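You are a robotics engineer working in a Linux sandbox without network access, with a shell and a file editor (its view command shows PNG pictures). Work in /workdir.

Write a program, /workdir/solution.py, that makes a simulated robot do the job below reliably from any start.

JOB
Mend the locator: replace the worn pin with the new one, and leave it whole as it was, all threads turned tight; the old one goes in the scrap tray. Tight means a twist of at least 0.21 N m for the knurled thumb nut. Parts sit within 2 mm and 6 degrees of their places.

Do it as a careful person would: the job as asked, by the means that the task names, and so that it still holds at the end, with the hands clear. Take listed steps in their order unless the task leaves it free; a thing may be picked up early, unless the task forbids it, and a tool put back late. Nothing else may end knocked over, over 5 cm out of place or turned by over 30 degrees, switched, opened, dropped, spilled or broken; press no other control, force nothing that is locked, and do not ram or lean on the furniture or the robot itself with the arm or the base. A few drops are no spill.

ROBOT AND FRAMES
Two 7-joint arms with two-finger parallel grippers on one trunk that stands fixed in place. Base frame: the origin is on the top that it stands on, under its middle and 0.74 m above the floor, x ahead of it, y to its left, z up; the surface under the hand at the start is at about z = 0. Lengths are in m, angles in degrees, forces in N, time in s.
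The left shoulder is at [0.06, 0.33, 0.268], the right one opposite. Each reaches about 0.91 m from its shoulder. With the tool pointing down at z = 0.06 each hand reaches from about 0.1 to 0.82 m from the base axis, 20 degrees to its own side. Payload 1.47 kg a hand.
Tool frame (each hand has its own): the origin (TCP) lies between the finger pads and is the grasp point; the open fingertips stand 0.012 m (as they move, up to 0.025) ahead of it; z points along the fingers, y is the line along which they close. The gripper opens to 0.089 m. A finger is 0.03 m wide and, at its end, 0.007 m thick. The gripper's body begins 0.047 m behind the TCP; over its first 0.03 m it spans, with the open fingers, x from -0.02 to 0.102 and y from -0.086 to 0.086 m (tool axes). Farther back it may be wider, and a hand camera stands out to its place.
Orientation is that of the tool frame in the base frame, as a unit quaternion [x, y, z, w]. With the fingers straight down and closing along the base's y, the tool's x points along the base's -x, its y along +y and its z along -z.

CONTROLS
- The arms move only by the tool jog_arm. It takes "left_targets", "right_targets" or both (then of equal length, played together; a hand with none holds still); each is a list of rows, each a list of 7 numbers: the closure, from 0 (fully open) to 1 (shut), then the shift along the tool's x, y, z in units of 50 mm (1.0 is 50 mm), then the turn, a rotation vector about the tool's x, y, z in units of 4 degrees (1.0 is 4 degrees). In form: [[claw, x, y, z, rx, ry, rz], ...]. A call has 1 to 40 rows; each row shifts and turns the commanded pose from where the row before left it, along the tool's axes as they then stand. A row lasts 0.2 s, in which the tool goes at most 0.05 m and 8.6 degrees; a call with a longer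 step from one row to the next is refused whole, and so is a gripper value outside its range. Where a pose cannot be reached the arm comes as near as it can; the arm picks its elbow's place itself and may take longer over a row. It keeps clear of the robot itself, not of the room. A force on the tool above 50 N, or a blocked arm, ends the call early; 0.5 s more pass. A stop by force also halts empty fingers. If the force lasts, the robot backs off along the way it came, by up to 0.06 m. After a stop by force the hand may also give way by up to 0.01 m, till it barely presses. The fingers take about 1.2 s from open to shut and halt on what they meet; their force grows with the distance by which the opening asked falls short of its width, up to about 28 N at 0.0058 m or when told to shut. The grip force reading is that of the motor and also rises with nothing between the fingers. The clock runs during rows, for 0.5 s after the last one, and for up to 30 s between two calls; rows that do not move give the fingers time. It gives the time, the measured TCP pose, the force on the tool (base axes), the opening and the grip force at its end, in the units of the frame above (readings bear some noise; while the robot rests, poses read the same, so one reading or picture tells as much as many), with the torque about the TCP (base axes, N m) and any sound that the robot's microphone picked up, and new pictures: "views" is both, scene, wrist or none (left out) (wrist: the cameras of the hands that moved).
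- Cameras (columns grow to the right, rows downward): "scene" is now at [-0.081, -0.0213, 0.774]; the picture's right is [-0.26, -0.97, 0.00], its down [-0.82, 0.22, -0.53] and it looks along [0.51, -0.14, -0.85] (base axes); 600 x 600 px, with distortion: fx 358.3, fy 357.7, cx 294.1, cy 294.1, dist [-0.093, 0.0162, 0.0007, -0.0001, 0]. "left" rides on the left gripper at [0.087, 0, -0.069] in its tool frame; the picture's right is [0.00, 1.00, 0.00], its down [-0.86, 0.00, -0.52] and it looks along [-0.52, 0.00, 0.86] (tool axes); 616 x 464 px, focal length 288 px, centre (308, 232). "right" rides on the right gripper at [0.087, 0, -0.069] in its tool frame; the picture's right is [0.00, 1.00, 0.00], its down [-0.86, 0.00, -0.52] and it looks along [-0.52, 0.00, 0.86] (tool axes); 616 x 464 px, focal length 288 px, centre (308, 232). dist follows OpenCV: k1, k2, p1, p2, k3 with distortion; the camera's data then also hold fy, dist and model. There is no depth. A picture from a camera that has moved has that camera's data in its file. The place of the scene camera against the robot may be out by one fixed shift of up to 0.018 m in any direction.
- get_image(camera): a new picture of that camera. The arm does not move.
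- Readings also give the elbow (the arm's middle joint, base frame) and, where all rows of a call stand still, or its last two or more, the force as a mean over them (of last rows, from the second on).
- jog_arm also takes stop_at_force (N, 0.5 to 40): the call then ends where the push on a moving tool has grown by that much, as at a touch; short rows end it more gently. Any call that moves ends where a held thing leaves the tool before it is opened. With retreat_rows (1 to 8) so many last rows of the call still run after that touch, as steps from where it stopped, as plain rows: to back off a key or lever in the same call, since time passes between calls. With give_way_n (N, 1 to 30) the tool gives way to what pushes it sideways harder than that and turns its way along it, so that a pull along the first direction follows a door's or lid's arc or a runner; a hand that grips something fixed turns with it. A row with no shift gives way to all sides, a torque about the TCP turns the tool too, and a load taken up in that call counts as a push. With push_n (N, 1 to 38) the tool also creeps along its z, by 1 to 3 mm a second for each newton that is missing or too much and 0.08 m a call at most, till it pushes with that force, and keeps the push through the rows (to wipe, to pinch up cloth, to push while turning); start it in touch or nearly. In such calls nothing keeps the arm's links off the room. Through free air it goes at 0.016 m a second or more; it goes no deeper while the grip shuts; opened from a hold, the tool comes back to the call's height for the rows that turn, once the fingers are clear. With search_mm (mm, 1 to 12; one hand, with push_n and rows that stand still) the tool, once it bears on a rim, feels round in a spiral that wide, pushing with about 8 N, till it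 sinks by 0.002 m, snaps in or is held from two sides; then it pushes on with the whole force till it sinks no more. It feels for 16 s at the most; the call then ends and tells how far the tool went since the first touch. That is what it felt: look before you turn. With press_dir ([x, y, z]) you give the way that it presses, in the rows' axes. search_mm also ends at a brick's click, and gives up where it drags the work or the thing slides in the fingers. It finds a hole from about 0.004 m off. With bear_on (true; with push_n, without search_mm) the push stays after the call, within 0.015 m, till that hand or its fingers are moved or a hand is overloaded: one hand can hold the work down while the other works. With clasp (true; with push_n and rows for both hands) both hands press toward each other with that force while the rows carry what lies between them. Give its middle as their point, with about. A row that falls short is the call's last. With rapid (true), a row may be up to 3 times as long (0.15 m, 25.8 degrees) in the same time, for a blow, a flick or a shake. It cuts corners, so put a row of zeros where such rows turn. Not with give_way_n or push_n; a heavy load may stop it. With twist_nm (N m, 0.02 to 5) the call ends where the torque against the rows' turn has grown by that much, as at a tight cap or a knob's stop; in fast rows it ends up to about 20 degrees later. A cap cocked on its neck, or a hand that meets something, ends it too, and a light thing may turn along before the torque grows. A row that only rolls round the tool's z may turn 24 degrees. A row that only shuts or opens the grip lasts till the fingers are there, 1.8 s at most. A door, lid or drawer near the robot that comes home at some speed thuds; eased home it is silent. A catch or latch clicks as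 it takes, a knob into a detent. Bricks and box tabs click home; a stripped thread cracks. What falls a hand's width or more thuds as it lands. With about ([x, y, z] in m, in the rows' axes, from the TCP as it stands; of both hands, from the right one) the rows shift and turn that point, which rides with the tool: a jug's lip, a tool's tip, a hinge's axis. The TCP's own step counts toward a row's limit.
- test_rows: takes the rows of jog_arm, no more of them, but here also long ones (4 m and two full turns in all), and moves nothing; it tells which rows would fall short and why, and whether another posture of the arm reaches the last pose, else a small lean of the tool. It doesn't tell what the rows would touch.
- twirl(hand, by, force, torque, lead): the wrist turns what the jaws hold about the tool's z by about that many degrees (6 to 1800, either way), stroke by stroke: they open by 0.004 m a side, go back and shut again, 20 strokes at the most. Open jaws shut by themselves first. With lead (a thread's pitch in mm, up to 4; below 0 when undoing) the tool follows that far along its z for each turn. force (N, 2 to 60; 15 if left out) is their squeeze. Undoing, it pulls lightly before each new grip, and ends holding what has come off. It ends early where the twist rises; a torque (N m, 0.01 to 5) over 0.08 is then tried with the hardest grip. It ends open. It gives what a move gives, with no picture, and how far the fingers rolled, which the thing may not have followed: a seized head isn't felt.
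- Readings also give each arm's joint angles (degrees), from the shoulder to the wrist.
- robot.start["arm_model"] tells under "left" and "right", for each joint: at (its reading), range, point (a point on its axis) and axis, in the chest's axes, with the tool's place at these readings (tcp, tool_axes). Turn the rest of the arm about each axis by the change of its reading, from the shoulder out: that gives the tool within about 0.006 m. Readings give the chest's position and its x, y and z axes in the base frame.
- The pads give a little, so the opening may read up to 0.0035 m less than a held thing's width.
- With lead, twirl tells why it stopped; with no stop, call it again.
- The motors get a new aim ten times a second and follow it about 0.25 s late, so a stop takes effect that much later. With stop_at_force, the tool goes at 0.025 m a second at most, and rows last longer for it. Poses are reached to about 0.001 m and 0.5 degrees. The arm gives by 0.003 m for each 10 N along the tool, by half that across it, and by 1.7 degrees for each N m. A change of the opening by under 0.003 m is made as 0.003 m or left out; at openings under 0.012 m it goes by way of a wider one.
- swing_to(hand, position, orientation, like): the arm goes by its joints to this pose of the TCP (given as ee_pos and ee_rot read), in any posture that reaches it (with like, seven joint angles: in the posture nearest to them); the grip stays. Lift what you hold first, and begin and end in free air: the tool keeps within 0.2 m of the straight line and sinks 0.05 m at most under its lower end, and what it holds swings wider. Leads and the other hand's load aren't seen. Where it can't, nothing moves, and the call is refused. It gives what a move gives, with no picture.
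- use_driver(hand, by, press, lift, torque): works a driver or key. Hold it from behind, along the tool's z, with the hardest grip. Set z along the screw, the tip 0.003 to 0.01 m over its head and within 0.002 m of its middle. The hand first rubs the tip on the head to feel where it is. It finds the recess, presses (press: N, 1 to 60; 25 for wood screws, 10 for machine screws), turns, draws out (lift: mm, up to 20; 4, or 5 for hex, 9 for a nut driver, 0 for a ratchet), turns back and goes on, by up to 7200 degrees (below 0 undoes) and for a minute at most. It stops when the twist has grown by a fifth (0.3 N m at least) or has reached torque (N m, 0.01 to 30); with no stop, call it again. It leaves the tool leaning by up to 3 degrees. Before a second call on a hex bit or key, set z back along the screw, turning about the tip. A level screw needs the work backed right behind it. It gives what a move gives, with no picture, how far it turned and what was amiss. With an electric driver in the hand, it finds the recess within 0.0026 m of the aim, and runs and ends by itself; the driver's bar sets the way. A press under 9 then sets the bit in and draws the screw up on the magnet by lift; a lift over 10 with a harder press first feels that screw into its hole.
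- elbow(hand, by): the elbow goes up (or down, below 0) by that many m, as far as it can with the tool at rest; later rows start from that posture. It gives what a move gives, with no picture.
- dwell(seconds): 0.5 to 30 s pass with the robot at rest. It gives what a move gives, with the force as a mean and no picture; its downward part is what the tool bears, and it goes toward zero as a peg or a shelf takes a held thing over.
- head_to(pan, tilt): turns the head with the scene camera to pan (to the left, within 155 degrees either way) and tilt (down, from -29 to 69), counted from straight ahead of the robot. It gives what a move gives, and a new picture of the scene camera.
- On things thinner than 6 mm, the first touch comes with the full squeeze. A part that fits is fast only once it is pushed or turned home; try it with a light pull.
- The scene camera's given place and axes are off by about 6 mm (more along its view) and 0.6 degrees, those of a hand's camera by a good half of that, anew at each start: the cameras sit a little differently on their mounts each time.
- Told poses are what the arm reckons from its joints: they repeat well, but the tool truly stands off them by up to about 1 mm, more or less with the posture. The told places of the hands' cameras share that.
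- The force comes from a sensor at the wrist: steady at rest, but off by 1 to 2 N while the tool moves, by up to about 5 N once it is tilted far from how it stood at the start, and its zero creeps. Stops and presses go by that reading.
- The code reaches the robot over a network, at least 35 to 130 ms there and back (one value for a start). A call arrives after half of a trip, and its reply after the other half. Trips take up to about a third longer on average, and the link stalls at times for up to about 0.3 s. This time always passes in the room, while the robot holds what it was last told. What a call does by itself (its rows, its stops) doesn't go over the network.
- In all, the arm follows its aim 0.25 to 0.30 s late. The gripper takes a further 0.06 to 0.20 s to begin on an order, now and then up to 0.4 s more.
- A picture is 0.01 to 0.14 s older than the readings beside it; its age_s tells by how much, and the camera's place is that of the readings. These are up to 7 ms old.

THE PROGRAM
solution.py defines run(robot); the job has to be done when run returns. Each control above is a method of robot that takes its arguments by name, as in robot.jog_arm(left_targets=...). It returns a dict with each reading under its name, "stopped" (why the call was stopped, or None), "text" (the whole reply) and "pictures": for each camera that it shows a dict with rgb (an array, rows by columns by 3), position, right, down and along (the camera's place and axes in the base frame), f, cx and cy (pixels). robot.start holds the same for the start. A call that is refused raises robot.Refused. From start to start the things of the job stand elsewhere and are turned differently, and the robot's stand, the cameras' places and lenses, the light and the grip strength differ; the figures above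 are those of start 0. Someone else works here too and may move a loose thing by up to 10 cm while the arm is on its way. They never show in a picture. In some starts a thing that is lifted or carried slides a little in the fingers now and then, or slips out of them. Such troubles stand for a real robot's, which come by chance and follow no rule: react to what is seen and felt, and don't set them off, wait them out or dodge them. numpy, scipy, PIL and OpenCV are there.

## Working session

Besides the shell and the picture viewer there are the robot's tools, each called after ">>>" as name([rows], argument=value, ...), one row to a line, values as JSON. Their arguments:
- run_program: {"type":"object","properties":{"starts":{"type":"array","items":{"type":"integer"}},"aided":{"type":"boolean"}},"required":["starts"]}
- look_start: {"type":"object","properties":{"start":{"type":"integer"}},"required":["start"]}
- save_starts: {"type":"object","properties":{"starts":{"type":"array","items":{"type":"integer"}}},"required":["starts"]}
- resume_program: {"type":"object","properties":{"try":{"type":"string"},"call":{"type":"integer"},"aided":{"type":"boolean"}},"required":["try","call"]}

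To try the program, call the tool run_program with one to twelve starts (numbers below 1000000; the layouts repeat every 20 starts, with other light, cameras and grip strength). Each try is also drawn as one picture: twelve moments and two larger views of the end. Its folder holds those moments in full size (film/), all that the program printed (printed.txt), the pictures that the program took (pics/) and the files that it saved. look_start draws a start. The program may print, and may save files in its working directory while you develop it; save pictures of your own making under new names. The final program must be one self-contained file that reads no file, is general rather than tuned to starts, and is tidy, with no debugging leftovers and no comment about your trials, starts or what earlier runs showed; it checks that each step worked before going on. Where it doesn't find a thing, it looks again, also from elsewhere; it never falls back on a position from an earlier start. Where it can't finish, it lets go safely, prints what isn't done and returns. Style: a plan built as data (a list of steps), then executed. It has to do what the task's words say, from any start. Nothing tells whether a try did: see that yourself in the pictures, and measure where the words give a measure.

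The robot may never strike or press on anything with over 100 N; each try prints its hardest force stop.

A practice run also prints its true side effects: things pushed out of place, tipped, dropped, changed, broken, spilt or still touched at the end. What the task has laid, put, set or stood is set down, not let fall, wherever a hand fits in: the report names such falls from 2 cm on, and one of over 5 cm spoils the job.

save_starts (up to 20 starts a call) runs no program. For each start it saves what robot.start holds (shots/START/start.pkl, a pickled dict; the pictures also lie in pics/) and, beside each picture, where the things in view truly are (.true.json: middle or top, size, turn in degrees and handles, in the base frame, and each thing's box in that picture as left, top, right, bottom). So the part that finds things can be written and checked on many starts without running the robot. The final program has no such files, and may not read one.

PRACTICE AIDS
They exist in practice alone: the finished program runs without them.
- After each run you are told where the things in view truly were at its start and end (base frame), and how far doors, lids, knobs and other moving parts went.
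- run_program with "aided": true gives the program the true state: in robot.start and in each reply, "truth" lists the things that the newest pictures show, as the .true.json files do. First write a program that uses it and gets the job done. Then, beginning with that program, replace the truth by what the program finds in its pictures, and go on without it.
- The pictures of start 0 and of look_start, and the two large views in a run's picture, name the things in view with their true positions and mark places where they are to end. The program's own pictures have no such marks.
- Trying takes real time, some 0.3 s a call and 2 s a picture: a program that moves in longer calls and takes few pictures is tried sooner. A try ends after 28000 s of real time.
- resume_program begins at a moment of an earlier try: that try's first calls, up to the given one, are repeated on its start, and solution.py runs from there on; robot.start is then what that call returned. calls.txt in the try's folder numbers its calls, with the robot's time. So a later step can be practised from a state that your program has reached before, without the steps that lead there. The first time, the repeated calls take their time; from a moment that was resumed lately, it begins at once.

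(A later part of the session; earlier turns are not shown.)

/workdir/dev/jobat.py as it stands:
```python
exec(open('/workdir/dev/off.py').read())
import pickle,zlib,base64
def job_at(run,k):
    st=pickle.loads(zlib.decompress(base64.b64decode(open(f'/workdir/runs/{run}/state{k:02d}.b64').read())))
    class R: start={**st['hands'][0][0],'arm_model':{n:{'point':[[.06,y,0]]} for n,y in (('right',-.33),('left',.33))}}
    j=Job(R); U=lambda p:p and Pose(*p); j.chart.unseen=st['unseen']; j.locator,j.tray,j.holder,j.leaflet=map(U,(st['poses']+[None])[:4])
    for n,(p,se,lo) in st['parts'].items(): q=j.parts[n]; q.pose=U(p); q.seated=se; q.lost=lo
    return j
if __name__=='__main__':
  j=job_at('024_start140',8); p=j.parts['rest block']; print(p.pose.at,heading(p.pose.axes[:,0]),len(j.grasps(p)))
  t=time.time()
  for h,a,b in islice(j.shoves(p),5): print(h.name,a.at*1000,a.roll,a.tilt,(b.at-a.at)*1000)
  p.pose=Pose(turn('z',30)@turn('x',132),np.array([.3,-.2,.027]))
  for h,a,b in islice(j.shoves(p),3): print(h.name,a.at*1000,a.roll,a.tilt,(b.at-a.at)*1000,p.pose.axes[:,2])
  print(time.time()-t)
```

```bash
cd /workdir; sed -n 400,800p dev/p4_job.py; cat dev/p5_plan.py
```

```text
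                        yield hand, stroke[0], shift

    def draw_out(self, part):
        """Drags a part on the table that cannot be taken where and as it lies. It has to be looked for afterwards."""
        is_lying = part.pose.at[2] < 0.06 and not (part.is_pin and lean_of(part.pose) < 10)
        drags = (drag for drag in islice(self.drags(part), 25 * is_lying) if self.can_get_to(*drag[:2]))
        hand, stance, shift = next(drags, (None, None, None))
        if hand:
            hand.open_to(0)
            self.travel(hand, self.above(hand, stance))
            if hand.feel(stance.at[2] - hand.aim.at[2] - 0.003, 3):
                hand.drag(shift)
        part.lost, part.bad_grasps = not part.seated, []
        if not hand:
            raise Trouble(f"no hand can get at the {part.name}")

    def take(self, part):
        """Grips a part and lifts it clear."""
        hand, stance = self.approach(part)
        hand.settle(stance._replace(at=at_height(stance.at, hand.aim.at[2])), 0.0008)
        if hand.feel(stance.at[2] - hand.aim.at[2], 5, 0.005) and hand.pose.at[2] > stance.at[2] + 0.003:
            raise Trouble(f"the fingers met something on their way to the {part.name}")
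        hand.settle(stance, 0.0008)
        hand.open_to(0)
        if not part.least_width < hand.opening < part.width + 0.003:
            raise part.astray("is not between the fingers")
        self.note_grip(hand, part, part.pose)
        lift = self.above(hand, hand.stance).at[2] - hand.aim.at[2]
        if hand.feel(lift, 20, 0.005):
            raise Trouble(f"the {part.name} sticks")
        part.seated = False
        self.check_grip(part)

    def note_grip(self, hand, part, pose):
        """Works out how a part that stood at this pose lies in the jaws that have just shut on it."""
        grip = compose(invert(hand.pose), pose)
        if part.is_bar:
            across = grip.axes[:, 1] * np.sign(grip.axes[1, 1])
            squaring = np.degrees(np.cross(across, [0, 1, 0]))
        else:
            squaring = np.degrees(np.cross(grip.axes[:, 2], grip.axes[:, 2] * [1, 0, 1]))
        part.grip = nudged(grip, [0, -apply(grip, part.hold)[1], 0, *squaring], part.hold)
        part.hand, hand.part, part.bad_grasps = hand, part, []
        if not part.is_bar and not part.seated:
            part.grip, _ = held_pose(self.look(hand), part, fresh=True)

    def check_grip(self, part):
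        """Makes sure that the part is still held, and measures how it has slid; False if that is not seen well."""
        if part.hand.opening < part.least_width:
            raise Trouble(f"the {part.name} slipped out of the fingers")
        if part.hand.opening < part.width - 0.006:
            return False
        view = self.look(part.hand)
        grip, share = held_pose(view, part)
        pose = compose(view.tool, grip)
        is_clear = shows_bore(view, pose) if part.is_nut and lean_of(pose) < 20 else share > part.clarity
        if is_clear:
            part.grip = grip
        return is_clear

    def insist_on_grip(self, part):
        if not self.check_grip(part):
            self.set_down(part)
            raise part.astray("did not sit properly in the fingers")

    def stance_for(self, part, point, roll, tilt):
        """The stance that brings the held part's foot over the point, and its lowest edge to the point's height."""
        pose = compose(Pose(attitude(roll, tilt), np.zeros(3)), part.grip)
        return Stance(point - at_height(pose.at, apply(pose, part.corners)[:, 2].min()), roll, tilt)

    def foot(self, part):
        """The height of the held part's lowest edge."""
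        return apply(compose(part.hand.pose, part.grip), part.corners)[:, 2].min()

    def let_go(self, part):
        hand = part.hand
        part.pose, part.hand, hand.part = compose(hand.pose, part.grip), None, None
        hand.open_to(part.width + (0.007 if part.is_nut and part.seated else 0.016))
        hand.glide(self.above(hand, hand.stance), step=0.015)

    def free_spots(self, part):
        """Places on the table with room for the part and the hand, best first."""
        hand, heights, cells = part.hand, self.heights(), self.chart.cells
        room = ndimage.distance_transform_edt(heights < 0.002) * Chart.CELL - np.abs(part.corners[:, :2]).max()
        space = ndimage.distance_transform_edt(heights < 0.06) * Chart.CELL
        brink = ndimage.distance_transform_edt(~self.chart.beside_table()) * Chart.CELL
        score = (2 * np.minimum(space, 0.21) + 3 * np.minimum(room, 0.06) + 1.5 * np.minimum(brink, 0.12)
                 - 0.25 * np.linalg.norm(cells - self.locator.at[:2], axis=-1) - 3 * np.maximum(0.25 - cells[..., 0], 0)
                 - 3 * np.maximum(np.abs(hand.reach(cells) - 0.44) - 0.12, 0))
        score[room < 0.015] = -np.inf
        for _ in range(20):
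            best = np.unravel_index(score.argmax(), score.shape)
            if np.isfinite(score[best]):
                yield np.r_[cells[best], 0]
            score[np.linalg.norm(cells - cells[best], axis=-1) < 0.05] = -np.inf

    def landing(self, part, stances):
        """The first of the stances for leaving the part that is clear and in reach."""
        heights, body = ndimage.maximum_filter(self.heights(), 3), body_cloud(part.width + 0.03)
        for stance in sorted(stances, key=lambda s: (self.chart.crowds_wrist(heights, s), part.hand.is_cramped(s))):
            if self.chart.headroom(heights, body, stance) > 0.002 and self.can_get_to(part.hand, raised(stance, 0.003)):
                return stance
        raise Trouble(f"there is no place to leave the {part.name}")

    def lower(self, part, level):
        """Lowers the held part until it or the fingers touch, and lets go."""
        self.check_grip(part)
        part.hand.feel(level - 0.012 - self.foot(part), 3)
        if apply(part.hand.pose, self.cloud(part.hand))[:, 2].min() > level + 0.012:
            raise Trouble(f"something is in the way under the {part.name}")
        self.let_go(part)
        part.pose = laid(part, part.pose, level)

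    def set_down(self, part, swing=0):
        """Leaves the held part on a free place of the table, as near to upright as it can, turned by about `swing`."""
        hand, spots = part.hand, list(self.free_spots(part))
        tilts = [tilt for _, tilt in self.resting_tilts(part, part.grip) if tilt >= TABLE_TILTS[0]] + [0]
        stance = self.landing(part, (
            self.stance_for(part, point, roll, tilt) for tilt, point in product(tilts, spots) for roll in
            sorted(hand.rolls_like(hand.roll, point, 45), key=lambda roll: abs(wrap(roll - hand.roll - swing)))))
        self.travel(hand, raised(stance, 0.015))
        self.lower(part, 0.0)
        part.lost = not self.confirm(self.look(hand), part)

    def fetch(self, part):
        """Ends with the part held so that it can be fitted; rights it on the table if need be."""
        for swing in (0, 0, 180, 90, -90):
            if not part.hand:
                self.take(part)
            lack, tilt = (self.resting_tilts(part, part.grip) + [(1, 0)])[0]
            aside, slant = (0.012, 6) if part.is_bar else (0.002, 3)
            if lack == 0 and (part.is_pin or abs(apply(part.grip, part.hold)[0]) < aside and abs(tilt) < slant):
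                return tilt
            self.set_down(part, swing)
        raise Trouble(f"the {part.name} could not be taken squarely")

    # ------------------------------------------------------------ nuts

    def grip_nut(self, nut, wrist):
        """Grips a nut on its stud with the wrist wound that far in the way of tightening.

        Gives the hand, and the twist that its wrist read with the jaws still open.
        """
        hand = self.hands_for(self.locator.at)[0]
        axis = apply(hand.locator, nut.seat.at)
        stance = Stance(at_height(axis, STROKE_Z), hand.roll_at(axis, wrist * hand.side), 0)
        hand.open_to(STROKE_OPENING)
        if np.linalg.norm(hand.aim.at - stance.at) > 0.01:
            self.travel(hand, raised(stance, 0.045)._replace(roll=hand.roll_at(axis, -60)))
            hand.twist(stance.roll - hand.roll)
            hand.settle(raised(stance, 0.025))
            if hand.feel(-0.025, 5):
                raise nut.astray("is not as it should be on its stud")
        else:
            hand.twist(stance.roll - hand.roll)
        hand.settle(stance, 0.0008)
        idle = hand.reading("torque")[2]
        hand.open_to(0)
        if abs(hand.opening - nut.width + 0.001) > 0.004:
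            raise nut.astray("is not between the fingers")
        return hand, idle

    def comes_off(self, hand, level):
        """Pulls lightly on the gripped nut, which the tool holds at about this level, until it lifts or holds back."""
        for pull in (0.003, 0.0045, 0.006):
            hand.glide(raised(hand.stance, level + pull - hand.aim.at[2]), step=0.002)
            if hand.pose.at[2] > level + 0.0018:
                return True
            if hand.reading("force")[2] < -2.5:
                break
        return False

    def unscrew(self, nut):
        """Turns a nut off its stud, and ends holding it."""
        for _ in range(14):
            hand, _ = self.grip_nut(nut, STROKE / 2)
            level = hand.pose.at[2] + PITCH * STROKE / 360
            if hand.twist(-STROKE, -PITCH * STROKE / 360):
                raise Trouble(f"the {nut.name} does not turn")
            if self.comes_off(hand, level):
                axis = apply(hand.locator, nut.seat.at)
                self.note_grip(hand, nut, placed(*axis[:2], THREAD_START + hand.pose.at[2] - level))
                nut.seated = False
                hand.glide(raised(hand.stance, 0.012), step=0.004)
                hand.twist(hand.roll_at(axis, -70) - hand.roll)
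                hand.glide(self.above(hand, hand.stance))
                self.check_grip(nut)
                return
        raise Trouble(f"the {nut.name} does not come off")

    def catches(self, hand):
        """Gives the nut that the hand has set on a stud one stroke; True if the thread then holds it."""
        level = hand.pose.at[2] - PITCH * STROKE / 360
        hand.glide(raised(hand.stance, -0.001))
        hand.twist(STROKE, PITCH * STROKE / 360, twist_nm=0.15)
        return not self.comes_off(hand, level)

    def start_nut(self, nut):
        """Sets a held nut on its stud and starts it on the thread; where it does not go, tries a little aside."""
        hand = nut.hand
        axis = apply(hand.locator, nut.seat.at)
        roll = hand.roll_at(axis, -STROKE / 2 * hand.side)
        self.travel(hand, self.above(hand, self.stance_for(nut, at_height(axis, STUD_TOP), roll, 0)))
        for aside in NUT_AIMS:
            self.insist_on_grip(nut)
            hand.settle(self.stance_for(nut, at_height(axis + aside, STUD_TOP + 0.003), roll, 0))
            hand.feel(THREAD_START - 0.008 - self.foot(nut), 2.5, 0.002)
            if self.foot(nut) < STUD_TOP - 0.001 and self.catches(hand):
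                nut.pose, nut.seated, nut.hand, hand.part = compose(self.locator, nut.seat), True, None, None
                hand.open_to(STROKE_OPENING)
                return
            hand.glide(raised(hand.stance, 0.015), step=0.005)
            hand.twist(roll - hand.roll)
        self.set_down(nut)
        raise Trouble(f"the {nut.name} does not catch on its thread")

    def run_down(self, nut):
        """Turns a nut down its stud, stroke by stroke, until the twist rises."""
        for _ in range(14):
            hand, _ = self.grip_nut(nut, -STROKE / 2)
            if hand.twist(STROKE, PITCH * STROKE / 360, twist_nm=0.1):
                return
        self.unscrew(nut)
        raise Trouble(f"the {nut.name} does not draw tight")

    def tighten(self, nut):
        """Turns a nut on in small steps until the wrist, at rest, feels a firm twist; less will do if the jaws slip."""
        (hand, idle), twist = self.grip_nut(nut, -70), 0.0
        for wanted in [FIRM] * 22 + [TIGHT + 0.05] * 14:
            hand.twist(5 if twist < 0.12 else 3)
            twist = hand.reading("torque")[2] - idle
            if twist >= wanted:
                break
        hand.open_to(STROKE_OPENING)
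        hand.glide(raised(hand.stance, 0.045), step=0.015)
        if twist < wanted:
            raise Trouble(f"the {nut.name} is not tight")
        if self.rise(hand, nut) > 0.002:
            self.unscrew(nut)
            raise Trouble(f"the {nut.name} jammed before it was down")

    # ------------------------------------------------------------ steps

    def take_off(self, name):
        """Takes a part off the locator and leaves it on the table."""
        part = self.parts[name]
        if part.lost:
            self.search(part)
        if part.seated and part.is_nut:
            self.unscrew(part)
        elif not part.hand and self.chart.lookup(self.heights(without=part), apply(part.pose, part.body)).any():
            self.take(part)
        if part.hand:
            self.set_down(part)

    def scrap(self, name):
        """Lays a pin in the scrap tray, unless it is seen to lie there."""
        pin = self.parts[name]
        if pin.hand or pin.seated or not self.shows_in_tray(pin):
            self.hover_over_tray(pin, self.fetch(pin))
            self.lower(pin, TRAY_FLOOR)
            if not self.shows_in_tray(pin):
                raise Trouble(f"the {pin.name} is not seen in the tray")

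    def hover_over_tray(self, pin, tilt):
        """Brings the middle of the held pin over that of the tray, along the tray if there is room for the hand."""
        hand = pin.hand
        for _ in range(4):
            tray = self.tray
            rolls = [roll for askew in (0, 30, -30, 60, -60, 90)
                     for roll in hand.rolls_like(askew - heading(tray.axes[:, 0]), tray.at, 180)]
            halves = [attitude(roll, tilt) @ pin.grip.axes[:, 2] * [0.045, 0.045, 0] for roll in rolls]
            stance = self.landing(pin, (self.stance_for(pin, at_height(tray.at, TRAY_FLOOR) - half, roll, tilt)
                                        for roll, half in zip(rolls, halves)))
            self.travel(hand, self.above(hand, stance, 0.04))
            hover = hand.aim
            self.find_tray(hand)
            if hand.aim is hover and np.abs(apply(self.tray, TRAY_INSIDE) - apply(tray, TRAY_INSIDE)).max() < 0.005:
                return
        raise Trouble("the scrap tray is not where it seemed to be")

    def shows_in_tray(self, pin):
        """Whether a dark patch of the pin's size shows on the tray's floor; if not, the pin counts as lost."""
        hand = self.hands_for(self.tray.at)[0]
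        for wrist in (-70, -140, 20):
            stance = Stance(at_height(self.tray.at, 0.16), hand.roll_at(self.tray.at, wrist), 0)
            self.travel(hand, self.above(hand, stance))
            if 0.04 < self.find_tray(hand).share_of("dark", Shape("dark", [TRAY_INSIDE]), self.tray) < 0.2:
                return True
        pin.lost = True
        return False

    def put_on(self, name):
        """Fits the pin, the plate or the block."""
        part = self.parts[name]
        if part.lost:
            self.search(part)
        if not part.seated:
            stance = self.hover_over_seat(part, self.fetch(part))
            self.insist_on_grip(part)
            rim = at_height(compose(part.hand.locator, part.seat).at, PIN_TOP if part.is_bar else POST_TOP)
            part.hand.settle(self.stance_for(part, rim + 0.003 * UP, stance.roll, upright_tilt(part.grip)))
            self.slide_home(part)
            part.seated = True
            self.let_go(part)
            part.pose = compose(self.locator, part.seat)
        self.check_seat(part)

    def hover_over_seat(self, part, tilt):
        """Brings a held part over the locator, a bar the way round that it was if the arm allows."""
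        hand = part.hand
        seat = compose(hand.locator, part.seat)
        if part.is_bar:
            length = attitude(0, tilt) @ part.grip.axes[:, 0]
            rolls = [roll for half in (0, 180) for roll in
                     hand.rolls_like(half + heading(length) - heading(seat.axes[:, 0]), seat.at, 360)]
        else:
            rolls = hand.rolls_like(-heading(seat.axes[:, 0]), seat.at, 180 if abs(tilt) < 6 else 30)
        stance = self.landing(part, (self.stance_for(part, seat.at + 0.002 * UP, roll, tilt) for roll in rolls))
        self.travel(hand, self.above(hand, stance, 0.012))
        return stance

    def slide_home(self, part):
        """Eases the held part down to its seat, groping for the way wherever it catches."""
        hand, level = part.hand, part.seat.at[2]
        hand.feel(level - 0.003 - self.foot(part), 4)
        for _ in range(3):
            if self.foot(part) > level + 0.0018:
                hand.grope()
        if self.foot(part) > level + 0.0018:
            raise Trouble(f"the {part.name} does not go right down")

    def screw_on(self, name):
        """Screws a nut on and tightens it; one that has been tightened before is only tried again."""
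        nut = self.parts[name]
        if not nut.seated:
            self.tightened.discard(nut)
            self.fetch(nut)
            self.start_nut(nut)
        if nut not in self.tightened:
            self.run_down(nut)
        self.tightened.discard(nut)
        self.tighten(nut)
        self.tightened.add(nut)

    def rise(self, hand, part):
        """How far a part on the locator stands over its seat; looks again from other sides if it is not seen well."""
        seat = compose(hand.locator, part.seat)
        others = [(other.shape, compose(hand.locator, other.seat)) for other in self.parts.values()
                  if other.seated and other is not part]
        rises = []
        for wrist in (None, -120, -20, 80):
            if wrist or np.linalg.norm((hand.aim.at - seat.at)[:2]) > 0.05:
                self.travel(hand, Stance(at_height(seat.at, 0.21), hand.roll_at(seat.at, wrist or -70), 0))
            rise, share = seated_rise(self.look(hand), part, seat, others)
            if share > 0.4:
                if abs(rise) < 0.002:
                    return rise
                rises.append(rise)
        if not rises:
            raise part.astray("is not seen on the locator")
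        return np.median(rises)

    def check_seat(self, part):
        if abs(self.rise(self.hands_for(self.locator.at)[0], part)) > 0.002:
            raise part.astray("does not sit down in its place")

    def withdraw(self):
        for hand in self.hands:
            self.park(hand)

    def stand_back(self):
        """Leaves on the table whatever is still held, and takes the hands clear."""
        self.recover()
        for hand in self.hands:
            if hand.part:
                self.set_down(hand.part)
        self.withdraw()

    def recover(self):
        """After trouble: notes what has been lost, lets go of what is stuck, and gets the hands clear."""
        for hand in self.hands:
            part = hand.part
            if part and hand.opening < part.least_width:
                part.pose, part.hand, hand.part = compose(hand.pose, part.grip), None, None
                part.lost, part.seated = True, False
            if not hand.parked:
                if not hand.part and hand.closure > 0.9:
                    hand.open_to(hand.opening + 0.008)
                hand.adopt_pose()
                if hand.feel(self.above(hand, hand.stance).at[2] - hand.aim.at[2], 20) and hand.part:
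                    part.seated, part.lost = part.is_nut, not part.is_nut
                    self.let_go(part)


# ---------------------------------------------------------------- the plan

Step = namedtuple("Step", "aim skill arguments")

PLAN = [
    Step("find the locator, the new pin and the scrap tray", Job.survey, ()),
    Step("take off the first nut", Job.take_off, ("first nut",)),
    Step("take off the second nut", Job.take_off, ("second nut",)),
    Step("take off the rest block", Job.take_off, ("rest block",)),
    Step("take off the keeper plate", Job.take_off, ("keeper plate",)),
    Step("lay the worn pin in the scrap tray", Job.scrap, ("worn pin",)),
    Step("fit the new pin", Job.put_on, ("new pin",)),
    Step("fit the keeper plate", Job.put_on, ("keeper plate",)),
    Step("fit the rest block", Job.put_on, ("rest block",)),
    Step("screw on the first nut", Job.screw_on, ("first nut",)),
    Step("screw on the second nut", Job.screw_on, ("second nut",)),
    Step("make sure that the first nut is still tight", Job.screw_on, ("first nut",)),
    Step("make sure that the worn pin still lies in the tray", Job.scrap, ("worn pin",)),
    Step("take the hands clear", Job.withdraw, ()),
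]
GIVE_UP = Step("let go safely", Job.stand_back, ())
ATTEMPTS = 8


def carry_out(job, step):
    """Does a step, trying again after trouble, now and then from a fresh start; False if it could not be done."""
    for attempt in range(ATTEMPTS):
        try:
            if attempt % 3 == 2:
                job.stand_back()
            elif attempt:
                job.recover()
            step.skill(job, *step.arguments)
            return True
        except (Trouble, job.robot.Refused) as trouble:
            print(f"{step.aim}: {trouble}")
    return False


def run(robot):
    job = Job(robot)
    for number, step in enumerate(PLAN):
        if not carry_out(job, step):
            carry_out(job, GIVE_UP)
            print("Not done: " + "; ".join(left.aim for left in PLAN[number:]))
            return
    print("The locator is mended.")
```

```bash
cd /workdir; cat dev/mc.py; echo ------; cat dev/stress.py; echo ------; cat dev/cases.py; echo -----; cat dev/hooks.py; echo ----
```

```text
# coverage of grasps/drags for parts that lie against things: mc.py PART N [noleaf]
import sys
src=open('/workdir/dev/jobat.py').read().split("if __name__")[0]; exec(src)
from multiprocessing import Pool
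from collections import Counter
RUNS=[f'036_start{n}' for n in range(200,212)]+[f'037_start{n}' for n in range(212,220)]
name=sys.argv[1]; N=int(sys.argv[2]); NOLEAF='noleaf' in sys.argv
K={'second nut':10,'new pin':6,'worn pin':5,'keeper plate':7,'rest block':8}[name]
def leaf(n):
    T=[t for t in json.load(open(glob.glob(f'/workdir/shots/{n}/pics/*scene*.true.json')[0]))['things'] if 'leaf' in t['name']][0]
    tp=placed(*T['centre'][:2],0,T['yaw']+90); return Pose(tp.axes,apply(tp,[-.095,0,0]))
def hit(j,L,pts,intray):
    l=apply(invert(L),pts); f=apply(invert(j.locator),pts); t=apply(invert(j.tray),pts); h=pts-j.holder.at
    if intray: return 'intray' if ((abs(t[:,0])>.066+.17*t[:,2])|(abs(t[:,1])>.051+.17*t[:,2])).any() else None
    if ((l[:,2]<1.43*l[:,0]+.002)&(abs(l[:,1])<.21)&(l[:,0]>0)).any(): return 'leaflet'
    if ((abs(f[:,0])<.075)&(abs(f[:,1])<.05)&(f[:,2]<.014)|(abs(f[:,0])<.056)&(abs(f[:,1])<.035)&(f[:,2]<.03)).any(): return 'base'
    if ((abs(t[:,0])<.069+.17*t[:,2])&(abs(t[:,1])<.054+.17*t[:,2])&(t[:,2]<.035)).any(): return 'tray'
    if ((abs(h[:,0])<.0225)&(abs(h[:,1])<.0225)&(h[:,2]<.028)).any(): return 'holder'
def case(i):
    rng=np.random.default_rng(i); run=RUNS[i%20]; j=job_at(run,K); L=leaf(i%20); j.leaflet=None if NOLEAF else L
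    p=j.parts[name]; p.seated=False; p.lost=False
    pts=np.r_[p.corners,p.body] if p.is_bar else p.corners
    while 1:
        lean=rng.choice([0,47,90,90,90,180]) if p.is_nut else 93.3 if p.is_pin else rng.choice([0,0,180])
        intray=rng.random()<.12 and name!='worn pin' and not p.is_bar
        ax=turn('z',rng.uniform(0,360))@turn('y',lean); z=-(p.corners@ax.T)[:,2].min()+.004*intray
        at=(j.tray.at if intray else j.locator.at+rng.uniform(-.16,.16,3))*[1,1,0]-(p.corners@ax.T).mean(0)*[1,1,0]+UP*z
        d=turn('z',rng.uniform(0,360))[:,0]*.001
        if hit(j,L,apply(Pose(ax,at),pts),intray): continue
        what='free'
        for _ in range(int(rng.exponential(150))):
            w=hit(j,L,apply(Pose(ax,at+d),pts),intray)
            if w: what=w; break
            at=at+d
        if what=='free' and (rng.random()<.8 or at[0]<.12 or at[0]>.62 or abs(at[1])>.45): continue
        break
    p.pose=Pose(ax,at); t=time.time()
    g=j.grasps(p,p.pose); tg=time.time()-t
    r='grasp' if g else 'drag' if next(j.drags(p),None) else 'NONE'
    return i,what,lean,r,len(g),tg,time.time()-t,apply(invert(j.locator),at),apply(invert(L),at)
if __name__=='__main__':
    with Pool(2) as P: R=P.map(case,range(N),1)
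    C=Counter((w,r) for _,w,_,r,*_ in R)
    for w in sorted({w for w,_ in C}): print(w,{r:C[w,r] for r in ('grasp','drag','NONE')})
    print('time',np.mean([r[5] for r in R]),max(r[6] for r in R))
    if 'v' in sys.argv:
        for r in R:
            if r[3]!='grasp': print(*r[:4],r[7]*1000,r[8]*1000)
------

# ======== DEV: drops a part at awkward places and fetches it back
_SR=[None]; _WHAT=globals().get('_WHAT','first nut'); _KINDS=globals().get('_KINDS',['leaflet','base','leaflet','trayout','corner','holder'])
def _drop(job,name,kind):
    if _SR[0] is None: _SR[0]=np.random.default_rng(int(abs(job.tray.at[:2].sum())*1e7)%100000)
    R=_SR[0]; part=job.parts[name]; job.fetch(part); hand=part.hand; sg=lambda:R.choice([-1,1]); r=.014 if part.is_nut else .02
    if kind=='leaflet':
        y=apply(invert(job.leaflet),job.locator.at)[1]; p=apply(job.leaflet,[R.uniform(-.012,.004),np.clip(y+R.uniform(-.12,.12),-.19,.19),0])
    elif kind=='base':
        p=apply(job.locator,[R.uniform(-.06,.06),0,0])+[R.uniform(.052,.066)*(1 if R.random()<.75 else -1),0,0]
    elif kind=='trayout': p=apply(job.tray,[R.uniform(-.05,.05),sg()*(.060+r*.7),0])
    elif kind=='corner': p=apply(job.tray,[sg()*.054,sg()*.039,0])
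    else: p=job.holder.at+.037*turn('z',R.uniform(0,360))[:,0]
    p=at_height(p,.004); tilt=R.choice([0,30,50,60])
    sts=sorted((job.above(hand,job.stance_for(part,p,roll,tilt),.004) for roll in hand.rolls_like(R.uniform(0,30),p,30)),key=lambda s:s.at[2]+R.uniform(0,.01))
    st=next((s for s in sts if job.can_get_to(hand,s) and not hand.is_cramped(s)),None)
    if st is None: _log('NODROP',kind); return
    job.travel(hand,st); _log('DROPPED',name,kind,_f(p*1000,0),f'from {job.foot(part)*1000:.0f} tilt {tilt}')
    part.pose,part.hand,hand.part=compose(hand.pose,part.grip),None,None; part.lost=True
    hand.open_to(part.width+.008); hand.glide(job.above(hand,hand.stance))
def _back(job,name):
    part=job.parts[name]; job.fetch(part); _log('FETCHED',name); job.set_down(part)
_n0=globals().get('_N0',2)
PLAN[_n0:]=[s for i,k in enumerate(_KINDS) for s in (Step(f'drop {i} {k}',_drop,(_WHAT,k)),Step(f'fetch {i} {k}',_back,(_WHAT,)))]
def _drag(s,shift,_d=Hand.drag): _log('DRAG',_f(shift*1000,0),f'r{s.roll:.0f} t{s.tilt:.0f}'); return _d(s,shift)
Hand.drag=_drag
def _ng(j,hand,part,pose,_n=Job.note_grip): _log('GRIP',part.name,f'w{hand.opening*1000:.1f} r{hand.roll:.0f} t{hand.tilt:.0f}'); return _n(j,hand,part,pose)
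Job.note_grip=_ng
------
# collects examine cases
import re,glob,json,numpy as np
def cases():
    out=[]
    for d in sorted(glob.glob('/workdir/runs/0[2-9]*_start*')):
        try: L=open(d+'/moves.txt').read().splitlines(); M={m['n']:m for m in map(json.loads,open(d+'/views.jsonl'))}
        except Exception: continue
        vs=[]
        for l in L:
            m=re.search(r'VIEW (\d+) (?:views_round<)?examine',l)
            if m: vs.append(int(m[1])); continue
            if 'TROUBLE' in l: vs=[]
            m=re.search(r'MEASURE (\w+ \w+) \(([^)]*)\) \(([^)]*)\) (\S+)',l)
            if m and vs:
                pt=np.array(m[2].split(),float)/1000; key={'worn pin':'worn','new pin':'new pin'}.get(m[1],m[1].split()[1])
                ts=[t for n in vs for t in M[n]['truth'] or [] if key in t['name']]
                t=min(ts,key=lambda t:np.linalg.norm((np.array(t['centre'])-pt)[:2]),default=None)
                if t and np.linalg.norm((np.array(t['centre'])-pt)[:2])>0.06: t=None
                out.append(dict(run=d.split('/')[-1],name=m[1],views=vs,point=pt,levels=[x/1000 for x in map(float,m[3].split())],truth=t,old=m[4])); vs=[]
    return out
def distinct(C):
    seen=set(); out=[]
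    for c in C:
        t=c['truth']; k=(c['run'],c['name'],t and tuple(np.round(t['centre'],2)),None if t else tuple(np.round(c['point'][:2]/.1)))
        if k not in seen: seen.add(k); out.append(c)
    return out
if __name__=='__main__':
    C=distinct(cases()); print(len(C))
    for c in C:
        t=c['truth']
        if t: print(c['run'],c['name'],c['views'],np.round(np.array(t['centre'])*1000),t.get('tilt'),c['old'])
-----


# ======== DEV HOOKS
import json as _json, sys as _sys, time as _time
np.set_printoptions(precision=4, suppress=True, linewidth=200)
_f=lambda v,k=1:'('+' '.join(f'{x:.{k}f}' for x in v)+')'
_T=[0]; _TR={}
def _log(*a):
    with open('moves.txt','a') as o: print(f'[{_T[0]:.0f}]',*a,file=o)
def _who(k=3):
    fr=_sys._getframe(2); out=[]
    while fr and len(out)<k:
        n=fr.f_code.co_name
        if n=='carry_out': break
        if n not in ('jog','follow','glide','look','<lambda>','<genexpr>') and n[0]!='_': out.append(n)
        fr=fr.f_back
    return '<'.join(out)
def _jog(s,rows,_j=Hand.jog,**kw):
    st='EXC'
    try:
        st=_j(s,rows,**kw); return st
    finally:
        r=s.reply; n=s.name; _T[0]=r['time']
        _log(f"{_who()} {n[0]} {_f(s.pose.at*1000)} r{wrap(90-heading(s.pose.axes[:,1])):.1f} t{np.degrees(np.arctan2(s.pose.axes[2,0],-s.pose.axes[2,2])):.1f} F{_f(r[n+'_force'])} T{r[n+'_torque'][2]:.2f} w{s.opening*1000:.1f} q{_f(r[n+'_joint angles'],0)} {str(r['stopped'] or '')[:32]} {' '.join(l[:80] for l in r['text'].splitlines() if 'sound' in l or 'heard' in l)}")
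Hand.jog=_jog
_n=[0]
def _look(s):
    r=s.robot.get_image(camera=s.name); p=r['pictures'][s.name]; _n[0]+=1
    v=View(s.camera,p,s.pose.at,s.opening); v.number=_n[0]; v.truth=r.get('truth')
    cv2.imwrite(f'v{_n[0]:03d}.png',np.ascontiguousarray(p['rgb'][...,::-1]))
    held=s.part and dict(name=s.part.name,axes=s.part.grip.axes.tolist(),at=s.part.grip.at.tolist())
    with open('views.jsonl','a') as o:
        print(_json.dumps(dict(n=_n[0],who=_who(),hand=s.name,time=_T[0],at=list(s.pose.at),opening=s.opening,mount=list(s.camera.mount),held=held,loc=s.locator and [*s.locator.at,heading(s.locator.axes[:,0])],pic={k:(np.asarray(x).tolist()) for k,x in p.items() if k!='rgb'},truth=r.get('truth'))),file=o)
    _log(f"VIEW {_n[0]} {_who()}")
    return v
Hand.look=_look
def _can(s,st,_c=Hand.can_follow):
    ok=_c(s,st)
    if not ok: _log('CANNOT',s.name,_f(np.hstack(st[-1]),3),_who())
    return ok
Hand.can_follow=_can
def _err(view,part,pose):
    key={'brass':'pin' if part.is_pin else 'nut','blue':'plate','dark':'worn','grey':'block'}[part.shape.colour]
    if key=='pin': key='new pin'
    c=apply(pose,[0,0,part.corners[:,2].max()/2]); ts=[t for t in (view.truth or []) if key in t['name']]
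    if not ts: return ''
    t=min(ts,key=lambda t:np.linalg.norm(t['centre']-c))
    return f"ERR{_f((c-t['centre'])*1000)} yaw{wrap(heading(pose.axes[:,0])-t['yaw'],180):.1f} ttilt{t.get('tilt')}"
_ps=lambda p:f"{_f(p.at*1000)} yaw{heading(p.axes[:,0]):.1f} up{_f(p.axes[:,2],2)}"
def held_pose(view,part,_h=held_pose,**k):
    g,sh=_h(view,part,**k); u=g.axes[:,2]
    _log(f"HELD {part.name} {sh:.2f} d{_f((apply(g,part.hold)-apply(part.grip,part.hold))*1000)} hold{_f(apply(g,part.hold)*1000)} lean{np.degrees(np.arctan2(u[0],-u[2])):.1f}",_err(view,part,compose(view.tool,g)))
    return g,sh
def _confirm(s,view,part,_c=Job.confirm):
    b=part.pose; ok=_c(s,view,part); _log(f"CONFIRM {part.name} {ok} ov{view.overlap(part.shape,part.pose):.2f} sh{_SH[0]:.2f} d{_f((part.pose.at-b.at)*1000)} {_ps(part.pose)}",_err(view,part,part.pose)); return ok
Job.confirm=_confirm
_SH=[0]
def fit(*a,_fit=fit,**k):
    r=_fit(*a,**k); _SH[0]=r[1]; return r
def seated_rise(view,part,seat,others,_s=seated_rise):
    r=_s(view,part,seat,others); _log(f"SEAT {part.name} rise{r[0]*1000:.1f} sh{r[1]:.2f}",_err(view,part,seat)); return r
def calibrate(views,rough,_c=calibrate):
    r=_c(views,rough); _log('CAL',f'{r.score:.2f}',_ps(r.pose),_f(views[0].camera.mount*[1,1,1,1e3,1e3,1e3],2)); return r
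def measure(views,part,point,levels,vac,_m=measure):
    r=_m(views,part,point,levels,vac); _log('MEASURE',part.name,_f(point*1000),_f(np.array(levels)*1000,0),r.pose and f'{r.score:.2f} {_ps(r.pose)} {_err(views[-1],part,r.pose)}'); return r
def _tray(s,view,rough,_c=Job.confirm_tray):
    ok=_c(s,view,rough); _log('TRAY',ok,f'{_SH[0]:.2f}',s.tray and _ps(s.tray)); return ok
Job.confirm_tray=_tray
def carry_out(job,step,_c=carry_out):
    if step not in PLAN: return _c(job,step)
    if PLAN.index(step)<_FROM[0]: return True
    _log('=====',step.aim,'calls',_CALLS[0]); _dump(job,PLAN.index(step)); ok=_c(job,step)
    cv2.imwrite(f'chart{PLAN.index(step):02d}.png',cv2.applyColorMap((job.heights()/.28*255).clip(0,255).astype(np.uint8),cv2.COLORMAP_JET)[::-1,::-1].copy())
    return ok
def _init(s,m,_i=Trouble.__init__): _i(s,m); _log('TROUBLE',m)
Trouble.__init__=_init
import pickle as _pk, zlib as _z, base64 as _b
_FROM=[0]; _CALLS=[0]; _STATE=[None]
class _R:
    def __init__(s,r): s._r=r; s.start=r.start; s.Refused=r.Refused
    def __getattr__(s,n):
        f=getattr(s._r,n)
        def g(**k): _CALLS[0]+=1; return f(**k)
        return g
_P=lambda p:p and tuple(p); _U=lambda p:p and Pose(*p)
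def _dump(j,k):
    st=dict(k=k,calls=_CALLS[0],unseen=j.chart.unseen,poses=[_P(p) for p in (j.locator,j.tray,j.holder,j.leaflet)],
      hands=[(h.reply|{'pictures':None},h.shoulder,h.camera.mount,h.camera.table,_P(h.locator),h.parked,h.closure,h.roll,h.tilt,_P(h.aim)) for h in j.hands],
      parts={n:(_P(p.pose),p.seated,p.lost) for n,p in j.parts.items()})
    open(f'state{k:02d}.b64','wb').write(_b.b64encode(_z.compress(_pk.dumps(st))))
def _jinit(j,robot,_i=Job.__init__):
    st=_STATE[0] and _pk.loads(_z.decompress(_b.b64decode(_STATE[0])))
    robot=_R(robot)
    if st:
        robot.start={**st['hands'][0][0],'arm_model':{n:{'point':[[.06,y,0]]} for n,y in (('right',-.33),('left',.33))}}
    _i(j,robot)
    if st:
        _FROM[0]=st['k']; _CALLS[0]=st['calls']; j.chart.unseen=st['unseen']; j.locator,j.tray,j.holder,j.leaflet=map(_U,(st['poses']+[None])[:4])
        for h,v in zip(j.hands,st['hands']):
            h.reply,h.shoulder,h.camera.mount,h.camera.table,l,h.parked,h.closure,h.roll,h.tilt,a=v; h.locator=_U(l); h.aim=_U(a)
        for n,(p,se,lo) in st['parts'].items(): q=j.parts[n]; q.pose=_U(p); q.seated=se; q.lost=lo
Job.__init__=_jinit
----
```

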